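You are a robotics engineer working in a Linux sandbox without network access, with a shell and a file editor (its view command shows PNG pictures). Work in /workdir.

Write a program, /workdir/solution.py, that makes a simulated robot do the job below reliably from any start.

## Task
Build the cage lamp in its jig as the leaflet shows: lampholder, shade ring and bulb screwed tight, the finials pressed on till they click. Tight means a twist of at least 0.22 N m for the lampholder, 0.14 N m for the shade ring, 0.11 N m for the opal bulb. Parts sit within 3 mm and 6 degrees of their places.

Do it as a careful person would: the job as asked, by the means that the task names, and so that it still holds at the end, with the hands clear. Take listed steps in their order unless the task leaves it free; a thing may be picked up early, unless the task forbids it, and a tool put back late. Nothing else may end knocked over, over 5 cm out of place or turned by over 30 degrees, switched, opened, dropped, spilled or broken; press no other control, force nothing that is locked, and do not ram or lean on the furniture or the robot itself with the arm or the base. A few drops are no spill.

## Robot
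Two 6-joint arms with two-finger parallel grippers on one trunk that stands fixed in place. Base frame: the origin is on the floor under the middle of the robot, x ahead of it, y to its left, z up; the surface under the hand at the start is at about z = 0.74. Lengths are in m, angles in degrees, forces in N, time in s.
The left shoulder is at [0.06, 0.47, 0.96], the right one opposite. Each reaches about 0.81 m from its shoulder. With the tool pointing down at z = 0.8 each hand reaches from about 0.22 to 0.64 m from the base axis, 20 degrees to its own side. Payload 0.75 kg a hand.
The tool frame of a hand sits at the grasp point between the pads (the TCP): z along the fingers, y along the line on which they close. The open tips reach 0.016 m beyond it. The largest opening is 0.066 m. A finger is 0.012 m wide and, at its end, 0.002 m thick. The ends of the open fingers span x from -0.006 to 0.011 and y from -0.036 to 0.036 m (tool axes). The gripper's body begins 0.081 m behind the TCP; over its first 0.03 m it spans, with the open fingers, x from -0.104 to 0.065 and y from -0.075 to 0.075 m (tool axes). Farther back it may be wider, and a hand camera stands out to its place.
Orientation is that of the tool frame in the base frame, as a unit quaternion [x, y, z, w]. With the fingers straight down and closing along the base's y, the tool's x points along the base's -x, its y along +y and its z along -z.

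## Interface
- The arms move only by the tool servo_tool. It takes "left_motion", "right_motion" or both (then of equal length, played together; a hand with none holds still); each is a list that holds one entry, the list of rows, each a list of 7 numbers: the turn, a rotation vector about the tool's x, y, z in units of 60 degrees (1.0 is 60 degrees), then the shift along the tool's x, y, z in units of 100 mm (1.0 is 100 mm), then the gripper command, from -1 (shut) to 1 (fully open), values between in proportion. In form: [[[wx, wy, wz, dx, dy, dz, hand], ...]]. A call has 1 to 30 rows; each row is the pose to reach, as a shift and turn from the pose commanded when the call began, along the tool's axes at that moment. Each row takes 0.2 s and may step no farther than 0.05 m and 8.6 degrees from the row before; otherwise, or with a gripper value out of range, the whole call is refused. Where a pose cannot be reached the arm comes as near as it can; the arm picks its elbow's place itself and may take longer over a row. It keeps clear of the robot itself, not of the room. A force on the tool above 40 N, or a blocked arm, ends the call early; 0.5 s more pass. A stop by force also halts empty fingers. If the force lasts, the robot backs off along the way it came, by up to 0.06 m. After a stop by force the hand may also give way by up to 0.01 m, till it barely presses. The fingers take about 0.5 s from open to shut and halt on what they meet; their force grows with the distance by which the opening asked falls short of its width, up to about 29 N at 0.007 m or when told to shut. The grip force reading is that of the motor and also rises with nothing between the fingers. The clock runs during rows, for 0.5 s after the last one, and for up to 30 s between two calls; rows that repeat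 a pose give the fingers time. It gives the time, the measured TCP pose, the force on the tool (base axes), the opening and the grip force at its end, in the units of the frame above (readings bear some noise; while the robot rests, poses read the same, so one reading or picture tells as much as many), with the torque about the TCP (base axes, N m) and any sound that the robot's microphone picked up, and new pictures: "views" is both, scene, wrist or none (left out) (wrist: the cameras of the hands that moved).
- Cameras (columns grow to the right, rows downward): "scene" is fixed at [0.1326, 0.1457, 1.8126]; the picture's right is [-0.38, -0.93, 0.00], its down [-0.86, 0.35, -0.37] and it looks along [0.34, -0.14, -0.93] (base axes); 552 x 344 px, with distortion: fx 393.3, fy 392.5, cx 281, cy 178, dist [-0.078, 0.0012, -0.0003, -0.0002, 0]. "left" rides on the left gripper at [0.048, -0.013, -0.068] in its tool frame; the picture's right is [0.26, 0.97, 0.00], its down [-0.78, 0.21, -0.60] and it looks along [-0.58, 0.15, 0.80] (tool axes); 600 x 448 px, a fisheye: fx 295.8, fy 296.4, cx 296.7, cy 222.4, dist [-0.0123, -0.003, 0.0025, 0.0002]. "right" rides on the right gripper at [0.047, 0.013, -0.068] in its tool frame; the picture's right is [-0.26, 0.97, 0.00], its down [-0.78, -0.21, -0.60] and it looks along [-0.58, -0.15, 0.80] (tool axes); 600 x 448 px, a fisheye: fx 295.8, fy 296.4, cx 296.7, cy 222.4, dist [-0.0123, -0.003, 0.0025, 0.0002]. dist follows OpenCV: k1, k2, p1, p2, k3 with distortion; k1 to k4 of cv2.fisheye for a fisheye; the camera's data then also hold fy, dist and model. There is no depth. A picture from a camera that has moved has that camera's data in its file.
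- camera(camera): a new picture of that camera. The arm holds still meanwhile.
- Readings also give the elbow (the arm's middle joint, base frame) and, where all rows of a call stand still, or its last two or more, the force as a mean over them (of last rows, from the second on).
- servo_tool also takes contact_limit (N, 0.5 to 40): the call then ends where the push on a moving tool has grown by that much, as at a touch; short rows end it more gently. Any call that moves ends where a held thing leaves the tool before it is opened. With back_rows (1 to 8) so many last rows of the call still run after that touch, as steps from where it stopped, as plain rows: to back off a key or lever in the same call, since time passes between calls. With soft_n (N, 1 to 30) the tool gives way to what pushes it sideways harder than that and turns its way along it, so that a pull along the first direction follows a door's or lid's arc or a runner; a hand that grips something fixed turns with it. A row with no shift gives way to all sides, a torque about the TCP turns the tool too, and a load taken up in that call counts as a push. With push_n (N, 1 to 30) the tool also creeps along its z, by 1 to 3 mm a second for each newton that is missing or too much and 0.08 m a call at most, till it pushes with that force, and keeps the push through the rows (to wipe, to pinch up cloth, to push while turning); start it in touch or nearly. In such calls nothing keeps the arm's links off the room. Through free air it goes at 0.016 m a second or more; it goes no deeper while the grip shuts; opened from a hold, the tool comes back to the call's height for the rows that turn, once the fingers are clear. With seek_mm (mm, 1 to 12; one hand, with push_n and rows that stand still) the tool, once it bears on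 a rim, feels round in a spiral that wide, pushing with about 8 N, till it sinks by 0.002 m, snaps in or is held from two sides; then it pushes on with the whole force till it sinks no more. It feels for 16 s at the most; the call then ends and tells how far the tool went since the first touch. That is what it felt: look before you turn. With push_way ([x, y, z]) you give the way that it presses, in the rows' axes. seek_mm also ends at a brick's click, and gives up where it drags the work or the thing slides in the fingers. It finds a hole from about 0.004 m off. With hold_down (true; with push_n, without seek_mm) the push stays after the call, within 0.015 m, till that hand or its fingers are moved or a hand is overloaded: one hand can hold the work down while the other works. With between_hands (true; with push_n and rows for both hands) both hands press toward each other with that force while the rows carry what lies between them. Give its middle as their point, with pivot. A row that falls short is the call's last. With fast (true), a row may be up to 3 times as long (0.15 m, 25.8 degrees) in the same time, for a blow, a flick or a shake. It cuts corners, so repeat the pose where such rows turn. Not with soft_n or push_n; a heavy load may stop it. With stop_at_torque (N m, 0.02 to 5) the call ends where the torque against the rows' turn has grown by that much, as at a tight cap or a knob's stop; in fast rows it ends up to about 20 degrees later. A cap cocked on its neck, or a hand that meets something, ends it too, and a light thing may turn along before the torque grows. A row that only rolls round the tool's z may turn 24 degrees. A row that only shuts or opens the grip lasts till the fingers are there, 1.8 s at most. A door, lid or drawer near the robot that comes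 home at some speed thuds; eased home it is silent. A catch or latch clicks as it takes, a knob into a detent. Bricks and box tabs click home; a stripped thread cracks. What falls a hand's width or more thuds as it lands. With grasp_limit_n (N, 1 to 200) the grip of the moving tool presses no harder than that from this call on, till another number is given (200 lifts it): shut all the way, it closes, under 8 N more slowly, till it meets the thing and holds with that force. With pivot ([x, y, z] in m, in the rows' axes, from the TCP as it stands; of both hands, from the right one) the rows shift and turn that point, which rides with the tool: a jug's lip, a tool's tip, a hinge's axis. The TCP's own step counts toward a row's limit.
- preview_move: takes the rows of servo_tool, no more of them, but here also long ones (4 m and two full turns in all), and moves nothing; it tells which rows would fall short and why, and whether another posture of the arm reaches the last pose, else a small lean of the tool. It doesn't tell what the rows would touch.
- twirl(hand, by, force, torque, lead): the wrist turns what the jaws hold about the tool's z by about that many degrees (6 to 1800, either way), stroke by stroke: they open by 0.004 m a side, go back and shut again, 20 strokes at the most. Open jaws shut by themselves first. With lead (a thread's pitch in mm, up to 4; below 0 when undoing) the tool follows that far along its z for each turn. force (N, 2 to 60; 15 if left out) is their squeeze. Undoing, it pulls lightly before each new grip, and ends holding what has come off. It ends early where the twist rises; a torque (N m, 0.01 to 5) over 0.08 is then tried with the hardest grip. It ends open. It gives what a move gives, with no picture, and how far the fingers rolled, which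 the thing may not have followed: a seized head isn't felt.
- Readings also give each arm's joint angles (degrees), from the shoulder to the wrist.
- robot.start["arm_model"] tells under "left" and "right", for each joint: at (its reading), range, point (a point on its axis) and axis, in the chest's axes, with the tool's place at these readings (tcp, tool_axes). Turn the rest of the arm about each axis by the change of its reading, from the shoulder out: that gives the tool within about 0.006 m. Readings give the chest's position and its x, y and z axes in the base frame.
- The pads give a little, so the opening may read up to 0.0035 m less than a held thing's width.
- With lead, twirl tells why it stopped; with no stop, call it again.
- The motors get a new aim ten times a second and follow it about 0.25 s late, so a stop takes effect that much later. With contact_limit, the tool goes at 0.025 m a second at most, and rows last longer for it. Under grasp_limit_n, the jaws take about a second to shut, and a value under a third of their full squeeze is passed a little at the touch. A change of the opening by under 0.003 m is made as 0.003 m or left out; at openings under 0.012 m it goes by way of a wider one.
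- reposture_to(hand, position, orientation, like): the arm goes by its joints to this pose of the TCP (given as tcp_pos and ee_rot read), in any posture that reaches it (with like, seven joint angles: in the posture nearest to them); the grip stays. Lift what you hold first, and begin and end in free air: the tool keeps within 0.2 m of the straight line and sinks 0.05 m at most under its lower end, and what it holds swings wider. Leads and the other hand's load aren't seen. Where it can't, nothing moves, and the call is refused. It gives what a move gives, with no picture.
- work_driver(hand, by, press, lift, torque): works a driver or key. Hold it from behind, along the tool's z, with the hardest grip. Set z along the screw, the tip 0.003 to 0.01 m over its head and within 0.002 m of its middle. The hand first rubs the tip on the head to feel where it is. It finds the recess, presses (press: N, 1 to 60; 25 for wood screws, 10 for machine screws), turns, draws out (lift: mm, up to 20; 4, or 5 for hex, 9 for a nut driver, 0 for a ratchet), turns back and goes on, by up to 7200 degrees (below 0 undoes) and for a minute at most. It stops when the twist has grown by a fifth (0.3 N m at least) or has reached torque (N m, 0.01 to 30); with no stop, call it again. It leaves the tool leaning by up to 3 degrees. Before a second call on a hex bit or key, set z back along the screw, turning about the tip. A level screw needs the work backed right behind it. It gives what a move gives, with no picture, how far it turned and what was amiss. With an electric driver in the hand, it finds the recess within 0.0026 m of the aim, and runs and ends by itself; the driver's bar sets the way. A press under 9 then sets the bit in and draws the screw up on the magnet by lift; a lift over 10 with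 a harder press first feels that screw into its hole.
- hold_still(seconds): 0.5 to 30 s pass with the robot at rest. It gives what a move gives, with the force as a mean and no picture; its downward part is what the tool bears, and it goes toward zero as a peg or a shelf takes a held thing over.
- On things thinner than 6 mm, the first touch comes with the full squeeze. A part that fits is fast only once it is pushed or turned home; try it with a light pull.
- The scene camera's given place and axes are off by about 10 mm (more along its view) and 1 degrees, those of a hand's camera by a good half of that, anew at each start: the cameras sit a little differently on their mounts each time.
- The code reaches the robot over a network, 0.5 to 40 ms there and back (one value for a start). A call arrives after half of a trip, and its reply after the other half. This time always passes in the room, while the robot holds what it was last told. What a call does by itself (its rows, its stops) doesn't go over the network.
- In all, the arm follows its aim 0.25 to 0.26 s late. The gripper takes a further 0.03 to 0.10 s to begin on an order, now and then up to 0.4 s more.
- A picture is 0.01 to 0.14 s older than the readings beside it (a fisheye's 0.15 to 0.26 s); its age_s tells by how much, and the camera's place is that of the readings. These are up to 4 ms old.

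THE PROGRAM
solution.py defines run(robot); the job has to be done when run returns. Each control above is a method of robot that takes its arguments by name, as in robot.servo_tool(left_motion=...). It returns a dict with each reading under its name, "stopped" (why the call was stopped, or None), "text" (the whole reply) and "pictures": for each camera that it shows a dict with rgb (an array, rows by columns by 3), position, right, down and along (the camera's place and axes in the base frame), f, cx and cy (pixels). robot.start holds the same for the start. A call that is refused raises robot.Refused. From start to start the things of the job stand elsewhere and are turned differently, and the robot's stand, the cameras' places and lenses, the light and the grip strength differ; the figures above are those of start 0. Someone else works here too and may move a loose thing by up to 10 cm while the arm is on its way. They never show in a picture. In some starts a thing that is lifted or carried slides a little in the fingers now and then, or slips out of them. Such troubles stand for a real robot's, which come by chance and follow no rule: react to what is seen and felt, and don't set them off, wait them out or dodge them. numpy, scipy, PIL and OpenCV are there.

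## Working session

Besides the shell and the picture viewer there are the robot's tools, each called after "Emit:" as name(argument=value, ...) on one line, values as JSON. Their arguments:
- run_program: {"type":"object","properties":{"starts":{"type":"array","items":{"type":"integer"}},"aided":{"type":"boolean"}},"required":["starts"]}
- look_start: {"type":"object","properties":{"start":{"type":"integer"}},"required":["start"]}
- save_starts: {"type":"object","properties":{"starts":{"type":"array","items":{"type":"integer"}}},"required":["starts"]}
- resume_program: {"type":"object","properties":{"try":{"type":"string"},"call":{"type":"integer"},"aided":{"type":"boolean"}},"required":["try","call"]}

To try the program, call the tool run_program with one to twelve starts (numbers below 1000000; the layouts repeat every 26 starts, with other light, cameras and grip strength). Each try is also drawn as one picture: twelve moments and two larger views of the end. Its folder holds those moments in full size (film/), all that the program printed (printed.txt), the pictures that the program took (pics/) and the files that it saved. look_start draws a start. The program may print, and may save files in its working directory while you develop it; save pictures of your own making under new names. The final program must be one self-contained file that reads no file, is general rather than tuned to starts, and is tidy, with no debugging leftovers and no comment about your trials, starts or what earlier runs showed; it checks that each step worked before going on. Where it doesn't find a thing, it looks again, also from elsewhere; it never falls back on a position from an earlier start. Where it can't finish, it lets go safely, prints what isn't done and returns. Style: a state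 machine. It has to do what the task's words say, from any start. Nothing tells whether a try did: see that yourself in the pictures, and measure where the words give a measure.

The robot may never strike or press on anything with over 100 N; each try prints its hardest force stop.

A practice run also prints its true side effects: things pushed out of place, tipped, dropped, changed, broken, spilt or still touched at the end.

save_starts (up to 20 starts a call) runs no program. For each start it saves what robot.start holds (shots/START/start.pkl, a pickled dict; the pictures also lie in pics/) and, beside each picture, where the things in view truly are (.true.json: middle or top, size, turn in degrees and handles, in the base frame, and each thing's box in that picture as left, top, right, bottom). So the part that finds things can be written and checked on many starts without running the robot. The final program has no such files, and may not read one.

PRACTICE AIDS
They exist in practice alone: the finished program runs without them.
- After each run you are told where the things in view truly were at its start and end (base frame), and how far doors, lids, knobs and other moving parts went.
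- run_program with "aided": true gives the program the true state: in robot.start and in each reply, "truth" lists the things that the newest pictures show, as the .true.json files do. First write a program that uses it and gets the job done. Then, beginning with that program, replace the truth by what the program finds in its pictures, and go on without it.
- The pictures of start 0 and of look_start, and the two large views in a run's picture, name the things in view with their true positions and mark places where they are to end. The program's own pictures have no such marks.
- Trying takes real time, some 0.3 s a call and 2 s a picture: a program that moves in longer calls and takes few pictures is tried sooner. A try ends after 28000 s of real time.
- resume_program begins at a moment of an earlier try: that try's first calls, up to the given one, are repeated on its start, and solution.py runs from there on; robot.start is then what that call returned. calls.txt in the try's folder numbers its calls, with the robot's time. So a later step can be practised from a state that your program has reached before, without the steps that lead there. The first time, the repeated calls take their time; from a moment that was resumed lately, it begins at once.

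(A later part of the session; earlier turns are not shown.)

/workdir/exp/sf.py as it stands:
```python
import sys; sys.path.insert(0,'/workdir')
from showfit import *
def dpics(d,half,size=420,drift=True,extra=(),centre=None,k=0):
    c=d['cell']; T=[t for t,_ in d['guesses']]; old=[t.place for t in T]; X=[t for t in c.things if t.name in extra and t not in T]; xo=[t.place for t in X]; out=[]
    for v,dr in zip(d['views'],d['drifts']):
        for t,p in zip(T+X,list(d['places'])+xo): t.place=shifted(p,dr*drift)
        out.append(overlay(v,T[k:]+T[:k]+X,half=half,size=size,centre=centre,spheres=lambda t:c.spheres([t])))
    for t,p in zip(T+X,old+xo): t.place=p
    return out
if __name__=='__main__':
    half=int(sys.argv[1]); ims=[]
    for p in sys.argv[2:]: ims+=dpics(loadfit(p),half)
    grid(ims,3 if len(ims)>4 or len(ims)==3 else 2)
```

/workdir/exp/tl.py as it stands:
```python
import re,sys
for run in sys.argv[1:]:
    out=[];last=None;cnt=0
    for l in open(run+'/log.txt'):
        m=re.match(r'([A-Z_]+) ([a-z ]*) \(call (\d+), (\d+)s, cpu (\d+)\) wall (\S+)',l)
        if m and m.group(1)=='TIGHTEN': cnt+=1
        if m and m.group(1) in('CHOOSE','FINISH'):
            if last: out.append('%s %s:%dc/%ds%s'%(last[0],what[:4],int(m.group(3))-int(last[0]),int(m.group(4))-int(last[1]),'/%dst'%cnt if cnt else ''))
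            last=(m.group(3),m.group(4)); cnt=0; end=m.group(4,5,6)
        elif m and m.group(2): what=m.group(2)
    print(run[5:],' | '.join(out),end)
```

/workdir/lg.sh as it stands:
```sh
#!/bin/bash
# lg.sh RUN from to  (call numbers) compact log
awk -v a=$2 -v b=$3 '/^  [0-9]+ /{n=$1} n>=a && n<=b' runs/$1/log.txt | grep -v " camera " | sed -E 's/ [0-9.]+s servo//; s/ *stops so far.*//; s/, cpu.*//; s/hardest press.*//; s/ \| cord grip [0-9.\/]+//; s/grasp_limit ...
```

```bash
cd /workdir; cat exp/fin.py; echo ------; cat exp/fin2.py; echo -----; cat exp/rec.py; cat cl.sh; ls runs | tail -12
```

```text
import sys,re; sys.path.insert(0,'/workdir/exp')
from sf import *
def sets(runs,name='finial',least=3):
    """sequences of fits that share their first view: (first dump, last dump)"""
    out=[]
    for run in runs:
        L=open('/workdir/runs/%s/log.txt'%run).read().splitlines(); seq=[]
        for l in L+['END']:
            m=re.match(r'  FIT (\S+_%s) (\d)'%name.replace(' ',''),l)
            if re.match('[A-Z]',l):
                if seq and int(seq[-1][1])>=least: out.append((run,seq[0][0],seq[-1][0]))
                seq=[]; st=l.split()[0]
            elif m and st=='ALIGN': seq.append(m.groups())
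    return out
def case(run,a,b):
    d=loadfit('%s/fit/%s.pkl'%(run,a)); e=loadfit('%s/fit/%s.pkl'%(run,b)); c=d['cell']
    V=e['views']
    for v in V: v.linkage=[x for x in c.arms if x.side==v.linkage.side][0].linkage
    return c,[t for t,_ in d['guesses']],V,d,e
if __name__=='__main__':
    S=sets(['019_start42','019_start51','019_start58']); print(len(S),S)
    print(len(sets(['018_start35','018_start40','018_start46','018_start47'],least=2)))
------
import sys; sys.path.insert(0,'/workdir/exp')
from fin import *
def rel(fit,f,rib): return (fit.places[f][:3,3]-apply(fit.places[rib],PIN))*1e3
def v0(c,arm,f,rib,V):
    jig,stem=c.jig,[t for t in c.fitted if t.name in STEM]
    G=[Guess([f],arm.slack()),Guess([rib],seated(rib)),Guess([jig]),Guess(stem,np.hstack([swings(stem[0],jig.middle,np.eye(3),(.4,.4,0)),freedom(.0003)]))]
    return c.measure(G,V,.0016,[jig]+stem)
def v1(c,arm,f,rib,V,dr=.002):
    hoop=c.named('hoop')[0]
    G=[Guess([f],arm.slack()*1.3),Guess([rib],swings(rib,rib.place[:3,3],rib.place[:3,:3],(.7,1,1.5))),Guess([hoop],freedom(.001,.3,1))]
    return c.measure(G,V,dr,[hoop])
def v2(c,arm,f,rib,V,dr=.002):
    hoop=c.named('hoop')[0]
    G=[Guess([f],arm.slack()*1.3),Guess([rib],swings(rib,rib.place[:3,3],rib.place[:3,:3],(.7,1,1.5))),Guess([hoop],freedom(.001,.3,1)),Guess([t for t in c.named('rib') if t is not rib])]
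    return c.measure(G[:3],V,dr,[hoop]+c.named('rib'))
def evaluate(variants,runs=('019_start42','019_start51','019_start58'),skip=('1221','1237','1253','1262','0822'),verbose=True):
    tot={v.__name__:[] for v in variants}
    for run,a,b in sets(runs):
        if a[:4] in skip: continue
        c,T,V,d,e=case(run,a,b); f,rib=T[:2]; arm=c.holder; line='%s %s'%(run[-2:],a[:4])
        for var in variants:
            fits=[var(c,arm,f,rib,[V[0],v]) for v in V[1:]]+[var(c,arm,f,rib,V)]
            R=np.array([rel(x,f,rib) for x in fits]); dev=norm(R[:-1]-R[-1],axis=1); tot[var.__name__]+=list(dev)
            line+=' | %s %s f%.2f r%.2f'%(np.round(R[-1],1),np.round(dev,1),fits[-1].support[f],fits[-1].support[rib])
        if verbose: print(re.sub(' +',' ',line),flush=True)
    for k,x in tot.items(): print(k,'median %.2f mean %.2f >1.5: %d of %d'%(np.median(x),np.mean(x),(np.array(x)>1.5).sum(),len(x)))

def look(var,keys,half=75,size=400,pair=None):
    ims=[]
    for run,a,b in sets(['019_start42','019_start51','019_start58']):
        if a[:4] not in keys: continue
        c,T,V,d,e=case(run,a,b); f,rib=T[:2]; V=[V[k] for k in pair] if pair else V; fit=var(c,c.holder,f,rib,V); T=list(fit.places)
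        d=dict(cell=c,guesses=[(t,0) for t in T],views=V,drifts=fit.drifts,places=[fit.places[t] for t in T])
        print(a,rel(fit,f,rib),fit.drifts.ravel()*1e3,[round(float(x),2) for x in fit.support.values()])
        row=dpics(d,half,size=size,centre=apply(rib.place,PIN)); ims+=row+[row[0]*0]*(4-len(row))
    grid(ims,4)
-----
# ---- dev recorder (not part of the final program)
import re as _re, pickle as _pk, os as _os, glob as _gl, json as _js, time as _tm, traceback as _tb
np.set_printoptions(linewidth=200, suppress=True, precision=2)
_R = dict(state='', n=0, last=0, t=0.0, robot=None, job=None, reply=None, fits=0, index=[], log=None, truth=None)
class _Pickler(_pk.Pickler):
    def persistent_id(s, o):
        if isinstance(o, type) and globals().get(o.__name__) is o: return ('c', o.__name__)
        if o is _R['robot'] and o is not None: return ('r',)
class _Unpickler(_pk.Unpickler):
    def persistent_load(s, p): return globals()[p[1]] if p[0] == 'c' else _R['robot']
def _dump(o, f):
    with open(f, 'wb') as h: _Pickler(h, 4).dump(o)
def _load(f):
    with open(f, 'rb') as h: return _Unpickler(h).load()
View.__getstate__ = lambda s: {k: v for k, v in s.__dict__.items() if k not in ('rgb', 'free', 'tint')}
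def _vset(s, d): s.__dict__.update(d); s.rgb = np.asarray(s.picture['rgb'], np.float32)
View.__setstate__ = _vset
def _log(*a):
    if _R['log']: print(*a, file=_R['log'], flush=True)
def _f(v, k=1, d=1): return '[' + ' '.join('%.*f' % (d, x * k) for x in np.ravel(v)) + ']'
def _rel(job, arm):
    if not job.carries: return ''
    c = job.carry
    if c.arm is not arm: return ''
    try:
        t = (inverse(c.goal) @ arm.load.place) if arm.load else inverse(c.thing.place @ c.hold) @ arm.tool
        if arm.load: return 'seat' + _f(arm.load.place[:3, 3] - c.goal[:3, 3], 1e3) + _f(np.degrees(c.goal[:3, :3] @ rotvec(t[:3, :3])))
        return 'hold' + _f(t[:3, 3], 1e3) + _f(np.degrees(rotvec(t[:3, :3])))
    except Exception as e: return repr(e)
class _Robot:
    def __init__(s, r): s.r = r; s.start = r.start; s.Refused = r.Refused
    def __getattr__(s, name):
        f = getattr(s.r, name)
        def call(**k):
            r = f(**k); _R['n'] += 1
            if 'time_s' in r: _R.update(last=_R['n'], t=r['time_s'], reply=r)
            if r.get('truth'): _R['truth'] = r['truth']
            _R['pending'] = (name, k, r)
            if name == 'camera': _log('  %d camera %s' % (_R['n'], k.get('camera')))
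            return r
        return call
_call0 = Cell.call
def _call(s, name, **k):
    r = _call0(s, name, **k)
    sides = [a for a in s.arms if a.side + '_motion' in k or k.get('hand') == a.side]
    extra = ' '.join(l for l in r['text'].splitlines() if not l.startswith(('left_', 'right_', 'chest', 'time')))
    for a in sides or s.arms:
        _log('  %d %.1fs %s %s%s %s %s w%.1f F%s T%s %s %s' % (_R['n'], r['time_s'], name[:5], a.side[0], len(k[a.side + '_motion'][0]) if a.side + '_motion' in k else '',
             ''.join('%s=%s ' % (x, y) for x, y in k.items() if x not in ('left_motion', 'right_motion', 'hand', 'position', 'orientation', 'like')), _rel(_R['job'], a), a.width * 1e3, _f(a.force, 1, 0), _f(a.torque, 1, 2), r['stopped'] or '', _re.sub(r"\w+ joints allow a turn[^]]*]", "", extra)[:300]))
    job = _R['job']
    if job.carries and job.carry.thing.name in _R['cfg'].get('extra', ()) and _R['state'] in ('insert', 'press', 'probe', 'lower') and name == 'servo_tool':
        arms = [job.carry.arm.other] + [job.carry.arm] * (job.carry.thing.name == 'hoop')
        _dump(dict(cell=s, carry=job.carry, views=[s.look(a) for a in arms]), 'fit/%04d_x.pkl' % _R['last'])
    return r
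Cell.call = _call
_measure0 = Cell.measure
def _measure(s, guesses, views, *a, **k):
    fit = _measure0(s, guesses, views, *a, **k); _R['fits'] += 1
    name = 'fit/%04d_%d_%s.pkl' % (_R['n'], _R['fits'], guesses[0].things[0].name.replace(' ', ''))
    if len(views) < 8: _dump(dict(cell=s, guesses=[(t, g.ways) for g in guesses for t in g.things], groups=guesses, views=views, places=[fit.places[t] for g in guesses for t in g.things], drifts=fit.drifts, truth=_R['truth']), name)
    _log('  FIT', name[4:-4], len(views), ' | '.join(' '.join('%s %.2f/%d' % (t.name, fit.support[t], fit.seen[t]) for t in g.things) + (' d%s%s' % (_f(fit.places[g.things[0]][:3, 3] - g.things[0].place[:3, 3], 1e3), _f(np.degrees(rotvec(g.move[:3, :3])))) if g.ways.size else '')
         for g in guesses), 'drift', _f(fit.drifts, 1e3))
    return fit
Cell.measure = _measure
_SKIPPED = ('lampholder', 'sleeve', 'shade ring', 'bulb')
for _n in _SKIPPED: SHAPES['x' + _n] = SHAPES[_n]
def _probe(cell):
    open('/workdir/probe.pkl', 'w').close(); out = []; chance = np.random.default_rng(0)
    while len(out) < 260:
        arm = cell.arms[len(out) % 2]; g = SIDES[arm.side]
        a = pose([.40, -g * chance.uniform(-.2, .3), chance.choice([.76, .8, .9, 1.0, 1.1, 1.2])], tool_axes(chance.uniform(-np.pi, np.pi), chance.uniform(-.7, .9)))
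        b = shifted(a, [-.36, 0, 0]); q = backward(arm.side, np.array([between(a, b, x) for x in np.linspace(0, 1, 6)]))
        if not np.isfinite(arm.strain(q)).all() or np.ptp(q, axis=0).max() > 1.5: continue
        o = inverse(forward(arm.side, arm.aim))
        rows = [np.r_[rotvec((o @ t)[:3, :3]) / rad(60), (o @ t)[:3, 3] / .1, 1].tolist() for t in [between(a, b, x) for x in np.linspace(0, 1, 25)]]
        try: text = cell.robot.r.preview_move(**{arm.side + '_motion': [rows]})['text']
        except Exception as e: text = repr(e)
        out.append((arm.side, a, b, text))
    _pk.dump(out, open('/workdir/probe.pkl', 'wb'))
_step0 = Job.step
def _step(s, state):
    what = s.carry.thing.name if s.carries else ''
    name = 'ck/%04d_%02d_%s.pkl' % (_R['last'], len(_R['index']) % 100, state.__name__)
    _dump((s, state.__name__), name)
    r = _R['reply']; _R['index'].append((_os.path.abspath(name), state.__name__, _R['last'], _R['t'], np.r_[r['left_tcp_pos'], r['right_tcp_pos'], r['left_width'], r['right_width']]))
    _pk.dump(_R['index'], open('ck/index.pkl', 'wb'))
    _log('%s %s (call %d, %.0fs, cpu %.0f) wall %s' % (state.__name__.upper(), what, _R['last'], _R['t'], _tm.process_time(), _os.popen('date +%T').read().strip())); _R['state'] = state.__name__
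    if _R['cfg'].get('skip') and state.__name__ == 'choose' and len(s.cell.fitted) == 4:
        for n in _SKIPPED:
            for t in s.cell.named(n): t.name = 'x' + n
            seat = seats_for(n, s.cell.fitted)[0]; t = Thing(n, seat.place); t.seat = seat
            if n == 'lampholder':
                for a in s.cell.arms: s.cell.go_alone(a, posture(a.side, *PARK))
            s.cell.things.append(t)
    if state.__name__ == 'tidy' and _R['cfg'].get('probe') and not _os.path.exists('/workdir/probe.pkl'): _probe(s.cell)
    stop = _R['cfg'].get('stop')
    if stop and state.__name__ == stop[0] and (len(stop) < 2 or what == stop[1]) and (len(stop) < 3 or sum(t.name == what and t.seat is not None for t in s.cell.things) >= stop[2]): return None
    nxt = _step0(s, state)
    if state.__name__ in ('choose', 'tidy') and s.carries and nxt and nxt.__name__ == 'fetch':
        _log('  PLAN', ' + '.join('%s %s cost %.1f lean %d>%d' % (k.thing.name, k.arm.side, k.cost, np.degrees(np.arccos(-.99999*(k.thing.place @ k.hold)[2, 2])), np.degrees(np.arccos(-.99999*(k.goal @ k.hold)[2, 2]))) for k in s.carries))
    return nxt
Job.step = _step
_gauge0 = Cell.gauge_load
def _gauge(s, carry, *a):
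    _gauge0(s, carry, *a); _log('  GAUGED', _rel(_R['job'], carry.arm), 'doubt', _f(carry.doubt[:2], 1e3, 2))
Cell.gauge_load = _gauge
_learn0 = Arm.arrive
def _learn(s, goal):
    with open('learn.pkl', 'ab') as h: _pk.dump((s.side, s.load.name if s.load else '', goal, s.q, s.middle, _R['n']), h)
    _learn0(s, goal)
Arm.arrive = _learn
_stock0 = Cell.take_stock
def _stock(s, views, *a, **k):
    _dump(dict(cell=s, views=views), 'survey%d.pkl' % _R['n']); _stock0(s, views, *a, **k)
    _log('  STOCK', ' '.join('%s%s' % (t.name, _f(t.middle, 1e3, 0)) for t in s.things))
Cell.take_stock = _stock
_setback0 = Setback.__init__
def _setback(s, *a): _setback0(s, *a); _log('  SETBACK', *a)
Setback.__init__ = _setback
def run(robot):
    for d in ('ck', 'fit'): _os.makedirs(d, exist_ok=True)
    r = _R['robot'] = _Robot(robot); _R['log'] = open('log.txt', 'w'); _R['reply'] = st = robot.start
    _R['cfg'] = cfg = _js.loads(_CFG)
    if cfg.get('skip'): globals()['STEM'] = ('cord grip', 'hub')
    try:
        if st['time_s'] > 0.5:
            now = np.r_[st['left_tcp_pos'], st['right_tcp_pos'], st['left_width'], st['right_width']]
            rows = [row for f in sorted(_gl.glob('/workdir/runs/*/ck/index.pkl')) if cfg.get('try', '') in f for row in _pk.load(open(f, 'rb')) if row[1] in cfg.get('state', row[1])]
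            row = min(rows, key=lambda row: round(norm(row[4] - now) * 1e3 + abs(row[3] - st['time_s']) * 0.1, 2))
            print('resume', row[0], row[3], st['time_s'], norm(row[4] - now)); _R.update(n=row[2], last=row[2], t=st['time_s'])
            job, state = _load(row[0]); _R['job'] = job
            for a in job.cell.arms: a.read(st)
            for k, v in Job(None, job.cell).__dict__.items(): job.__dict__.setdefault(k, v)
            job.run(getattr(job, cfg.get('enter', state)))
        else:
            job = _R['job'] = Job(r); job.run(job.survey)
    except Exception:
        _log(_tb.format_exc()); print(_tb.format_exc()[-700:])
    print('ended at call', _R['n'], 'time %.0f' % _R['t'], 'fitted', sum(t.seat is not None for t in _R['job'].cell.things))
#!/bin/bash
# cl.sh RUN from to [width]: very compact log
./lg.sh $1 $2 $3 400 | sed -E 's/^  FIT [0-9]+_[0-9]+_[a-z]+ /FIT /; s/ \| jig.*drift/ dr/; s/ T\[[^]]*\]//; s/ \(call.*//; s/stopped in row/row/; s/ +/ /g; s/\(the readings.*//; s/\((left|right) hand\)//' | cut -c1-${4:-150} | tr '\n' ' ' | sed -E 's/ +/ /g; s/ (PLAN|SETBACK|ALIGN|FETCH|RECOVER)/\n\1/g'; echo
017_start0
017_start14
017_start15
017_start17
018_start35
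018_start40
018_start46
018_start47
019_start42
019_start50
019_start51
019_start58
```

```bash
cd /workdir; python exp/tl.py runs/019_*; for r in 019_start58 019_start42 019_start50 019_start51; do echo $r; cat runs/$r/printed.txt | tail -30 | cut -c1-160; done
```

```text
019_start42 45 cord:17c/41s | 62 coll:22c/48s | 84 hub:22c/43s | 106 lamp:316c/341s/9st | 422 slee:24c/70s | 446 shad:351c/355s/7st | 797 bulb:78c/178s/8st | 875 rib:41c/94s | 916 rib:34c/65s | 950 rib:35c/84s | 985 rib:33c/76s | 1018 rib:23c/51s | 1041 rib:31c/59s | 1072 hoop:26c/48s | 1098 fini:23c/51s | 1121 fini:41c/94s | 1162 fini:19c/51s | 1181 fini:97c/278s | 1278 fini:8c/29s | 1286 fini:29c/63s | 1315 fini:21c/47s | 1336 fini:20c/50s | 1356 fini:0c/0s ('2344', '191', '08:01:12')
019_start50 55 cord:21c/49s | 76 coll:23c/51s | 99 hub:20c/41s | 119 lamp:164c/236s/9st | 283 slee:16c/38s | 299 shad:59c/154s/7st | 358 bulb:116c/297s/8st | 474 rib:124c/277s | 598 rib:39c/78s | 637 rib:29c/58s | 666 rib:43c/90s | 709 rib:19c/51s | 728 rib:27c/59s | 755 rib:38c/83s | 793 rib:0c/0s | 793 rib:0c/0s | 793 rib:0c/0s | 793 rib:0c/0s | 793 rib:0c/0s | 793 rib:0c/0s | 793 rib:0c/0s | 793 rib:0c/0s | 793 rib:0c/0s ('1727', '150', '07:37:12')
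019_start51 46 cord:16c/39s | 62 coll:17c/38s | 79 hub:23c/48s | 102 lamp:98c/225s/13st | 200 slee:23c/67s | 223 shad:81c/215s/10st | 304 bulb:86c/197s/11st | 390 rib:30c/67s | 420 rib:32c/59s | 452 rib:23c/62s | 475 rib:39c/82s | 514 rib:65c/161s | 579 rib:35c/68s | 614 hoop:56c/112s | 670 fini:19c/43s | 689 fini:21c/50s | 710 fini:16c/35s | 726 fini:20c/42s | 746 fini:24c/57s | 770 fini:7c/20s | 777 fini:24c/49s | 801 fini:0c/0s ('1877', '175', '07:42:35')
019_start58 55 cord:14c/29s | 69 coll:18c/43s | 87 hub:24c/56s | 111 lamp:212c/272s/9st | 323 slee:19c/53s | 342 shad:58c/157s/7st | 400 bulb:154c/220s/7st | 554 rib:34c/69s | 588 rib:36c/71s | 624 rib:21c/50s | 645 rib:27c/50s | 672 rib:39c/88s | 711 rib:45c/81s | 756 hoop:25c/47s | 781 fini:20c/51s | 801 fini:33c/89s | 834 fini:7c/17s | 841 fini:86c/189s | 927 fini:7c/20s | 934 fini:12c/27s | 946 fini:0c/0s ('1839', '151', '07:42:37')
019_start58
grasp: the right arm stopped in row 8 (right hand): the force on the tool passed its limit at 40 N (the readings are from after the stop); the commanded pose is
press: the finial did not click
align: the finial is not seen in the hand
align: the finial is not seen in the hand
fetch: the finial is not where it was
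back_off: the finial did not go in
back_off: the finial did not go in
fetch: the finial is not where it was
grasp: the fingers missed the finial
Not fitted: 5 x finial
ended at call 950 time 1854 fitted 15
019_start42
press: the finial did not click
align: the finial is not seen in the hand
probe: the right arm did not get to its goal
replan: the right arm did not get to its goal
press: the finial did not click
press: the finial did not click
fetch: the finial is not where it was
The lamp is built.
ended at call 1358 time 2355 fitted 20
019_start50
align: the bulb is not seen in the hand
align: the bulb is not seen in the hand
insert: the bulb did not go in
grasp: the fingers missed the rib
grasp: the fingers missed the rib
grasp: the fingers missed the rib
grasp: the fingers missed the rib
back_off: the rib did not go in
bring: the left arm lost the rib
fetch: the right arm did not get to its goal
choose: no way was found to carry the hoop
choose: no way was found to carry the hoop
choose: no way was found to carry the hoop
choose: no way was found to carry the hoop
choose: no way was found to carry the hoop
choose: no way was found to carry the hoop
choose: no way was found to carry the hoop
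choose: no way was found to carry the hoop
Not fitted: 1 x hoop, 6 x finial
ended at call 798 time 1745 fitted 13
019_start51
back_off: the rib did not go in
fetch: the finial is not where it was
The lamp is built.
ended at call 804 time 1890 fitted 20
```

```bash
cd /workdir; ./cl.sh 019_start58 781 946 170 | cut -c1-1500
```

```text
 781 r7 hold[-1.3 -4.4 -53.5][-1.6 -0.8 -0.8] w26.7 F[5 3 1] VERIFY hoop FIT 2 hoop 0.66/207 d[-0.0 -0.4 -0.8][-0.1 -0.1 0.1] dr [-1.0 0.8 2.5 -0.8 -0.1 3.0] FIT 2 hoop 0.49/208 d[-0.2 -0.2 -11.4][1.0 1.5 0.5] dr [-0.5 -0.1 0.8 -1.1 -0.5 3.4] CHOOSE hoop
PLAN finial right cost 0.4 lean 30>28
FETCH finial 784 l25 w66.1 F[-2 1 -3] 785 r24 hold[0.7 -0.5 -50.0][-0.0 0.2 -0.1] w32.5 F[1 0 -2] FIT 1 finial 0.84/61 d[-0.5 0.7 0.0][0.0 0.0 0.0] drift [-0.1 0.2 0.5] GRASP finial 787 r13 hold[-0.9 -0.1 -0.4][0.0 -0.1 0.2] w32.5 F[2 4 -3] 788 r1 hold[-1.4 -0.4 -0.4][0.1 -0.4 0.2] w13.9 F[5 8 1] 789 r7 seat[-225.4 216.1 -219.6][1.0 -1.0 30.4] w13.9 F[3 6 -0] BRING finial 790 r22 seat[1.0 -0.3 21.5][0.2 -0.2 0.0] w13.9 F[10 6 4]
ALIGN finial 792 l25 w66.1 F[-6 5 -4] FIT 2 finial 0.88/96 d[0.2 -0.3 0.1][-0.7 1.1 0.0] | rib 0.79/251 d[-0.1 0.3 -0.1][-0.6 0.3 -0.5] dr [-0.8 1.0 0.3 -1.6 0.8 0.0] GAUGED seat[0.4 -0.6 21.0][-0.3 0.7 0.5] doubt [-0.48 -0.46] 794 l15 w66.1 F[1 -3 0] FIT 3 finial 0.88/133 d[-0.1 -0.2 -0.2][-0.4 0.5 0.0] | rib 0.81/385 d[-0.1 0.5 -0.3][0.1 0.2 -0.1] dr [-0.7 1.2 0.3 -1.7 0.9 0.1 0.6 0.8 -0.6] GAUGED seat[0.0 -0.7 21.1][-0.7 1.2 0.7] doubt [-0.43 -0.38] PROBE finial 796 r6 seat[1.2 -0.8 16.3][-0.1 0.0 0.0] w13.9 F[1 0 -2] 797 r4 seat[0.3 -0.5 18.1][-0.0 0.1 0.2] w13.9 F[2 1 1] 798 r11 seat[0.6 0.9 2.6][0.2 -0.0 0.3] w13.9 F[7 5 2] PRESS finial 799 r10 seat[-0.2 0.0 0.8][-0.0 0.3 0.1] w13.9 F[-2 -1 -2] heard: snap LEAVE finial 800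 r1 w32.8 F[-2 -1 -2] 801 r7 w32.8 F[7 5 4] CHOOSE
PLAN finial right cost 0.1 lean 24>23
FETCH finial 802 l25 w66.1 F[-0 0 -1] 803 r20 hold[-2.3 0.5 -49.5][0.1 -0.2 -0.3] w32.8 F[0 2 -2] FIT 1 finial 0.79/61 d[0.3 0.5 0.0][0.0 0.0 0.0] drift [0.1 0.1 0.3] GRASP finial 805 r10 hold[-0.9 1.1 -0.4][-0.1 -0.2 -0.3] w32.8 F[-1 -3 -1] 806 r1 hold[-0.3 0.2 -0.6][0.1 -0.2 -0.6] w13.9 F[1 2 -0] 807 r7 seat[-257.1 237.6 -219.7][0.8 -1.1 46.3] w13.9 F[1 2 -1] BRING finial 808 r25 seat[0.7 -2.3 21.0][-0.1 -0.1 -0.3] w13.9 F[-7 -5 -5]
ALIGN finial 810 l25 w66.1 F[-3 4 -4] FIT 2 finial 0.82/85 d[-1.2 -0.8 -1.5][0.2 0.3 -0.0] | rib 0.67/174 d[0.6 0.0 -1.3][-0.5 -0.1 0.8] dr [-0.3 0.6 1.2 -0.3 0.5 1.1] GAUGED seat[0.2 -4.3 20.4][0.7 0.5 -1.0] doubt [-0.53 -0.47] 812 l17 w66.1 F[0 0 -1] FIT 3 finial 0.80/126 d[0.2 -0.0 -1.5][-0.3 0.8 -0.0] | rib 0.69/252 d[0.7 0.2 0.2][0.2 -0.4 0.3] dr [-0.5 0.8 1.8 -0.9 2.2 2.2 1.7 0.1 3.6] GAUGED seat[1.7 -2.8 17.9][-0.2 1.5 -1.3] doubt [-0.44 -0.30] PROBE finial 814 r5 seat[1.0 0.3 16.1][0.1 0.0 -0.0] w13.9 F[9 4 2] 815 r9 seat[1.6 0.2 6.1][0.4 -0.3 -0.4] w13.9 F[2 1 -1] PRESS finial 816 r10 seat[2.7 -4.1 4.8][-0.2 0.1 -0.1] w13.9 F[3 1 0] 817 r16 seat[1.7 -2.3 2.2][-0.1 0.3 -0.3] w13.9 F[10 4 2] 818 r18 seat[-0.3 -0.4 -7.0][-0.6 1.0 -0.0] w13.6 F[6 4 -2]
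SETBACK the finial did not click
RECOVER finial 819 r11 seat[-0.2 0.7 20.5][-0.3 1.0 -0.0] w13.6 F[5 3 3] BRING finial 820 r4 seat[0.3 0.7 20.3][0.0 0.1 0.0] w13.6 F[7 4 2]
ALIGN finial FIT 2 finial 0.43/108 d[-4.9 -5.2 -4.4][-3.7 4.4 -0.0] | rib 0.61/134 d[0.1 0.1 -0.6][-0.5 0.3 1.8] dr [-1.0 1.7 2.4 1.3 -1.6 1.8] GAUGED seat[-5.4 -6.1 16.8][-3.5 4.1 -1.8] doubt [-0.63 -0.48] 823 l16 w66.1 F[0 -1 -1] FIT 3 finial 0.35/149 d[-0.3 -0.7 1.2][-0.1 0.2 -0.0] | rib 0.77/155 d[0.0 -0.0 -0.5][0.8 1.2 -1.3] dr [-1.5 1.2 2.2 2.9 -0.1 1.1 0.7 0.1 1.8]
SETBACK the finial is not seen in the hand
RECOVER finial REPLAN finial BRING finial 825 l29 w66.1 F[-1 -0 0] 826 r15 seat[-0.8 0.6 22.4][0.3 0.1 0.0] w13.6 F[-4 -2 -3]
ALIGN finial 828 l27 w66.1 F[-4 3 -2] FIT 2 finial 0.30/124 d[-5.1 -1.3 -3.2][-0.5 6.5 -0.1] | rib 0.79/144 d[0.1 0.2 -0.8][0.7 0.7 -0.7] dr [0.7 -0.1 0.4 0.2 1.3 2.4]
SETBACK the finial is not seen in the hand
RECOVER finial REPLAN finial BRING finial 830 r17 seat[-10.5 -54.7 262.0][1.0 -2.8 -10.9] w13.6 F[1 2 4] 831 r16 seat[-0.4 0.3 10.7][0.1 0.2 -0.0] w13.6 F[0 0 -3] SET_DOWN finial 832 r7 seat[0.4 -0.1 -2.6][0.1 -0.0 -0.1] w13.6 F[0 0 -2] 833 r1 hold[-0.4 0.4 -0.0][-0.0 -0.1 0.1] w31.6 F[2 2 -2] 834 r9 hold[-2.2 0.5 -51.9][-0.2 -0.4 0.2] w31.6 F[0 -0 -1] TIDY finial CHOOSE finial
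PLAN finial right cost 0.5 lean 30>29
FETCH finial 835 r4 hold[-2.8 1.1 -51.4][-0.5 -0.4 0.5] w31.6 F[2 3 -2] FIT 1 finial 0.15/61 d[0.5 -1.3 0.0][0.0 0.0 0.0] drift [0.1 -0.3 0.0]
SETBACK the finial is not where it was
RECOVER finial SEARCH finial 837 l19 w66.1 F[9 -8 -1] 839 l14 w66.1 F[3 -4 -2] 841 l19 w66.1 F[2 -3 -1] TIDY CHOOSE
PLAN finial right cost 0.5 lean 30>29
FETCH finial 843 r5 hold[-1.4 -0.0 -50.1][0.1 -0.2 0.2] w31.6 F[1 0 -1] FIT 1 finial 0.60/61 d[0.3 2.1 0.0][0.0 0.0 0.0] drift [0.1 0.5 -0.0] GRASP finial 845 r12 hold[0.2 0.5 0.1][-0.2 -0.2 -0.1] w31.6 F[-1 1 -2] 846 r1 hold[-1.0 -0.1 0.1][0.0 -0.3 -0.1] w13.9 F[1 2 -0] 847 r7 seat[-154.4 205.7 -220.5][0.9 -0.4 -47.1] w13.9 F[3 5 -0] BRING finial 848 r21 seat[-1.0 137.5 164.2][32.1 -11.6 -52.9] w13.9 F[-8 -9 -5] 849 r21 seat[0.8 -0.4 21.0][0.0 -0.0 -0.2] w13.9 F[9 2 3]
ALIGN finial 851 l18 w66.1 F[6 -8 1] FIT 2 finial 0.55/107 d[1.4 0.5 -6.0][-4.2 0.4 0.0] | rib 0.73/184 d[-0.1 0.4 -1.6][0.7 1.3 -1.8] dr [-1.2 -0.0 4.2 0.5 -0.6 0.5] GAUGED seat[-1.0 2.2 17.4][-4.7 -0.8 1.7] doubt [0.31 1.17] 853 l12 w66.1 F[9 -7 2] FIT 3 finial 0.56/171 d[0.0 -1.1 0.5][-4.0 0.5 -0.0] | rib 0.73/211 d[-0.1 0.4 -1.6][0.0 0.3 -0.1] dr [-1.2 0.2 4.0 0.5 -0.6 0.4 0.4 0.1 3.3] GAUGED seat[-1.2 1.1 18.0][-8.7 -0.3 1.8] doubt [0.20 0.90] 855 l18 w66.1 F[-3 7 -5] FIT 4 finial 0.56/210 d[-0.1 -0.6 0.3][-0.8 -0.1 0.0] | rib 0.76/296 d[-0.1 0.3 -1.8][0.2 0.1 0.7] dr [-1.2 -0.0 3.9 0.5 -0.9 0.4 0.4 -0.2 2.8 0.9 0.7 3.7] GAUGED seat[-1.3 0.6 18.6][-9.7 -0.3 1.1] doubt [0.21 0.83] PROBE finial 857 r12 seat[1.1 -1.6 17.5][-0.1 -0.1 0.0] w13.9 F[3 2 -2] 858 r4 seat[0.3 -2.3 17.8][-0.3 -0.1 0.1] w13.9 F[1 0 -2] 859 r4 seat[0.1 -1.8 17.9][-0.3 -0.1 0.2] w13.9 F[-6 -2 -4] 860 r4 seat[0.1 -1.9 18.0][-0.3 -0.1 0.2] w13.9 F[-4 -2 -2] 861 r10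 seat[-0.4 -0.8 6.4][-0.0 -0.3 -0.1] w13.9 F[4 0 1] BACK_OFF finial 862 r7 seat[-0.2 -0.7 19.8][-0.1 -0.1 0.3] w13.9 F[1 1 -0]
ALIGN finial 864 l10 w66.1 F[10 -13 3] FIT 2 finial 0.68/102 d[-0.7 -1.9 2.1][4.9 -0.7 -0.1] | rib 0.75/141 d[-0.1 0.1 -1.8][0.3 0.3 -0.1] dr [-1.4 1.5 2.2 0.3 0.7 3.4] GAUGED seat[-1.1 -1.4 22.3][4.5 -0.9 0.3] doubt [0.21 0.90] 866 l14 w66.1 F[5 -2 -0] FIT 3 finial 0.65/122 d[-2.4 -5.6 0.7][-4.7 0.3 0.1] | rib 0.77/217 d[0.0 0.3 -2.6][-0.2 -0.2 -0.1] dr [-1.2 1.4 2.9 0.6 0.7 2.8 0.4 0.4 3.4] GAUGED seat[-3.2 -6.9 24.0][-0.3 -0.6 0.3] doubt [0.14 0.90] 868 l27 w66.1 F[3 -12 1] FIT 4 finial 0.63/156 d[0.7 3.5 -0.1][1.6 -1.7 -0.0] | rib 0.70/267 d[0.2 0.2 -1.8][-0.9 -0.8 0.3] dr [-1.0 1.2 2.5 0.3 0.4 3.2 0.8 1.1 3.2 1.5 1.3 2.9] GAUGED seat[-0.6 -6.2 22.3][2.2 -1.6 0.0] doubt [0.04 0.76] PROBE finial 870 r18 seat[2.8 -1.6 8.5][0.3 -0.8 -0.2] w13.9 F[5 2 4] BACK_OFF finial 871 r6 seat[2.2 -1.7 19.6][0.2 -0.6 0.1] w13.9 F[-3 -2 -2]
ALIGN finial FIT 2 finial 0.54/100 d[-2.1 1.3 2.8][-1.7 -3.3 -0.0] | rib 0.57/121 d[-0.1 0.1 1.2][-0.2 -0.4 0.1] dr [-1.3 -0.1 4.0 1.0 1.3 2.1] GAUGED seat[1.2 0.1 19.2][-1.6 -3.6 -0.0] doubt [0.22 0.62] 874 l20 w66.1 F[9 -12 4] FIT 3 finial 0.51/152 d[-0.9 1.7 -0.6][2.9 -0.0 0.2] | rib 0.66/225 d[0.1 0.2 -1.5][-0.6 0.0 -0.3] dr [-0.2 0.2 3.9 -1.1 0.3 1.6 1.1 1.2 4.7] GAUGED seat[0.9 -0.1 21.6][1.8 -3.5 0.3] doubt [0.03 0.83] 876 l14 w66.1 F[-1 1 -1] FIT 4 finial 0.50/195 d[0.2 -1.9 -0.0][-0.2 -4.1 -0.1] | rib 0.72/277 d[-0.0 0.3 -2.0][1.3 0.9 0.4] dr [-1.1 0.2 4.1 0.5 1.8 1.8 0.9 0.4 4.0 -0.0 0.0 2.2] GAUGED seat[-1.8 1.3 23.5][0.5 -8.8 -0.2] doubt [0.13 0.82] PROBE finial 878 r15 seat[-0.1 1.6 19.6][-0.0 -0.0 -0.1] w13.9 F[-9 -3 -6] 879 r11 seat[0.8 0.3 10.4][0.0 -1.1 -0.2] w13.9 F[0 -0 1] BACK_OFF finial 880 r6 seat[0.6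 -0.4 16.9][-0.3 -0.8 -0.3] w13.9 F[1 1 -2]
ALIGN finial 882 l23 w66.1 F[-3 6 -2] FIT 2 finial 0.52/88 d[1.3 -0.2 0.5][-1.0 -0.5 0.0] | rib 0.77/146 d[-0.1 0.0 -0.5][-0.5 0.2 -1.3] dr [-1.3 -0.7 4.4 2.3 0.9 1.3] GAUGED seat[2.3 -1.6 16.8][-0.7 -1.5 0.9] doubt [-0.24 0.67] 884 l12 w66.1 F[-3 3 -3] FIT 3 finial 0.70/133 d[1.3 -0.6 -3.2][3.0 -0.2 0.0] | rib 0.62/204 d[0.4 0.0 -0.2][-1.0 -0.9 -0.5] dr [0.2 -1.4 4.0 2.0 0.7 3.8 1.0 2.2 2.6] GAUGED seat[7.0 -4.5 12.9][3.2 -0.6 1.4] doubt [-0.17 0.57] PROBE finial 886 r19 seat[2.1 -2.1 6.5][0.1 -0.6 -0.1] w13.9 F[9 3 4] BACK_OFF finial 887 r8 seat[1.9 -1.8 18.6][0.2 -0.4 -0.1] w13.9 F[-5 -2 -4]
SETBACK the finial did not go in
RECOVER finial REPLAN finial BRING finial 888 r22 seat[-0.3 1.6 21.2][0.3 0.0 0.0] w13.9 F[1 1 -1]
ALIGN finial FIT 2 finial 0.72/91 d[3.8 -1.4 1.1][1.0 -2.9 0.0] | rib 0.68/127 d[0.1 0.3 0.5][0.5 0.7 0.3] dr [0.4 1.4 -0.1 0.8 0.9 3.0] GAUGED seat[0.7 2.4 22.4][0.5 -3.9 -0.3] doubt [-0.84 -0.12] 891 l10 w66.1 F[5 -9 3] FIT 3 finial 0.76/123 d[0.1 0.4 0.0][0.2 2.3 0.0] | rib 0.71/193 d[0.0 0.2 0.9][0.4 0.6 0.9] dr [0.3 1.2 -0.3 -0.5 0.2 2.8 -0.2 -0.6 4.2] GAUGED seat[-1.4 3.3 22.6][0.3 -2.2 -1.1] doubt [-0.80 -0.01] PROBE finial 893 r6 seat[-0.5 -1.6 18.8][0.2 0.1 -0.0] w13.9 F[-6 -4 -4] 894 r4 seat[-0.2 -0.7 18.4][0.3 0.2 -0.1] w13.9 F[-7 -4 -5] 895 r9 seat[2.7 -2.8 6.9][0.2 -0.5 -0.3] w13.9 F[0 -1 2] BACK_OFF finial 896 r6 seat[3.2 -2.9 16.5][0.2 -0.3 -0.5] w13.9 F[5 2 1]
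ALIGN finial 898 l16 w66.1 F[0 -0 -2] FIT 2 finial 0.75/87 d[-3.2 0.0 2.9][1.6 0.0 -0.0] | rib 0.78/219 d[0.4 0.2 -1.1][-0.5 -0.1 -0.8] dr [2.2 1.0 -2.4 0.5 -0.1 0.9] GAUGED seat[1.5 -3.8 21.2][2.3 0.1 0.3] doubt [-0.73 -0.24] 900 l14 w66.1 F[2 -4 1] FIT 3 finial 0.75/111 d[1.3 0.1 -0.9][2.8 -4.5 -0.2] | rib 0.76/310 d[0.6 0.1 -1.6][0.3 -0.2 0.5] dr [2.0 1.0 -2.0 0.2 0.2 1.2 2.6 -0.3 1.9] GAUGED seat[2.0 -3.0 21.5][5.0 -4.1 -0.5] doubt [-0.85 -0.26] 902 l12 w66.1 F[3 -12 2] FIT 4 finial 0.67/165 d[-0.8 -0.9 -0.8][-2.9 4.7 0.2] | rib 0.76/380 d[0.6 0.0 -1.7][0.0 0.1 -0.1] dr [1.6 1.3 -1.2 0.2 0.1 1.4 2.9 -0.6 1.7 -0.3 -0.9 1.1] GAUGED seat[1.2 -3.8 21.1][2.0 0.6 -0.2] doubt [-0.82 -0.15] PROBE finial 904 r16 seat[4.0 0.3 9.8][0.6 -0.9 -0.2] w13.9 F[8 4 6] BACK_OFF finial 905 r6 seat[3.8 0.9 17.6][0.6 -0.8 -0.2] w13.9 F[1 0 -1]
ALIGN finial 907 l24 w66.1 F[7 -4 3] FIT 2 finial 0.75/90 d[-1.0 1.1 0.5][1.1 4.5 0.0] | rib 0.80/223 d[0.4 0.2 -1.4][-0.6 0.1 -0.9] dr [2.6 0.7 -2.1 -0.8 0.0 0.8] GAUGED seat[3.6 1.3 18.4][2.1 3.6 0.7] doubt [-0.67 -0.21] 909 l18 w66.1 F[-0 1 -2] FIT 3 finial 0.70/127 d[-0.1 0.8 -1.4][0.8 -0.1 -0.1] | rib 0.77/308 d[0.7 0.2 -1.0][-0.1 -0.6 0.8] dr [2.3 -0.0 -1.0 -1.0 1.1 2.0 2.1 -0.4 2.5] GAUGED seat[4.9 1.4 16.7][3.0 4.1 -0.1] doubt [-0.56 -0.15] PROBE finial 911 r8 seat[1.4 1.4 14.9][0.1 0.1 -0.0] w13.9 F[10 6 2] 912 r4 seat[0.8 0.9 15.8][0.1 0.2 -0.1] w13.9 F[4 3 -0] 913 r9 seat[3.2 -0.4 8.1][-0.0 -0.7 0.0] w13.9 F[4 2 3] BACK_OFF finial 914 r6 seat[3.6 -1.2 19.6][-0.2 -0.9 0.0] w13.9 F[5 3 1]
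ALIGN finial 916 l18 w66.1 F[7 -7 2] FIT 2 finial 0.74/84 d[0.2 -0.5 2.5][2.2 -5.8 0.1] | rib 0.79/185 d[0.4 0.1 -1.3][0.2 0.4 0.3] dr [2.9 1.0 -2.6 1.5 -0.6 2.3] GAUGED seat[2.8 -0.8 22.7][1.9 -6.9 -0.2] doubt [-0.80 -0.19] 918 l17 w66.1 F[7 -10 2] FIT 3 finial 0.74/119 d[0.6 0.0 -1.1][2.3 -5.6 0.1] | rib 0.77/270 d[0.5 0.2 -1.4][0.3 -0.1 0.3] dr [2.6 1.1 -1.4 1.1 0.5 3.2 2.7 0.5 0.7] GAUGED seat[3.2 -0.1 21.9][3.9 -12.5 -0.5] doubt [-0.80 -0.12] PROBE finial 920 r21 seat[0.5 -1.0 16.3][1.1 -3.1 -0.2] w13.9 F[-11 -7 -5] 921 r21 seat[1.0 -2.2 10.9][0.7 -0.8 -0.1] w13.9 F[5 2 3] BACK_OFF finial 922 r6 seat[0.1 -2.0 19.5][0.8 -0.6 -0.1] w13.9 F[3 3 2]
SETBACK the finial did not go in
RECOVER finial REPLAN finial BRING finial 923 l30 w66.1 F[-1 1 -0] 924 r29 seat[-0.9 1.8 13.1][0.1 0.2 0.2] w13.9 F[1 2 -3] SET_DOWN finial 925 r6 seat[0.1 0.2 0.0][0.1 0.1 0.0] w13.9 F[-1 -1 -0] 926 r1 hold[-0.5 -0.4 -0.2][0.3 -0.1 -0.2] w31.9 F[-1 -2 0] 927 r9 hold[-3.5 0.1 -52.6][0.2 -0.7 -0.1] w31.9 F[2 3 -2] TIDY finial CHOOSE finial
PLAN finial right cost 0.7 lean 30>29
FETCH finial 928 r21 hold[-0.3 -0.7 -50.7][0.0 -0.0 0.2] w31.9 F[1 1 -2] FIT 1 finial 0.04/40 d[0.6 -0.4 0.0][0.0 0.0 0.0] drift [0.1 -0.1 0.0]
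SETBACK the finial is not where it was
RECOVER finial SEARCH finial 930 r20 w65.8 F[3 3 -1] 932 r21 w65.8 F[-1 -2 -2] 934 r13 w65.8 F[0 -1 -1] TIDY CHOOSE
PLAN finial right cost 0.7 lean 36>35
FETCH finial 936 r15 hold[1.8 -0.5 -49.5][0.0 0.2 0.2] w32.8 F[-1 -4 -2] FIT 1 finial 0.60/61 d[-1.6 -1.7 0.0][0.0 0.0 0.0] drift [-0.4 -0.4 0.3] GRASP finial 938 r8 hold[1.0 1.1 0.6][-0.2 0.3 -0.2] w32.8 F[5 10 -5] 939 r1 hold[1.7 -0.4 1.3][-0.2 0.2 -0.2] w18.3 F[5 15 0]
SETBACK the fingers missed the finial
RECOVER finial 940 r1 hold[1.4 -1.8 1.2][0.2 0.0 -0.2] w33.1 F[0 -1 -3] 941 r7 hold[2.4 -1.8 -50.2][0.1 0.3 0.3] w33.1 F[-0 -3 -1] SEARCH finial 942 l20 w66.1 F[1 -1 -1] 944 l26 w66.1 F[-1 0 -2] 946 l14 w66.1 F[4 -4 -0] 
```

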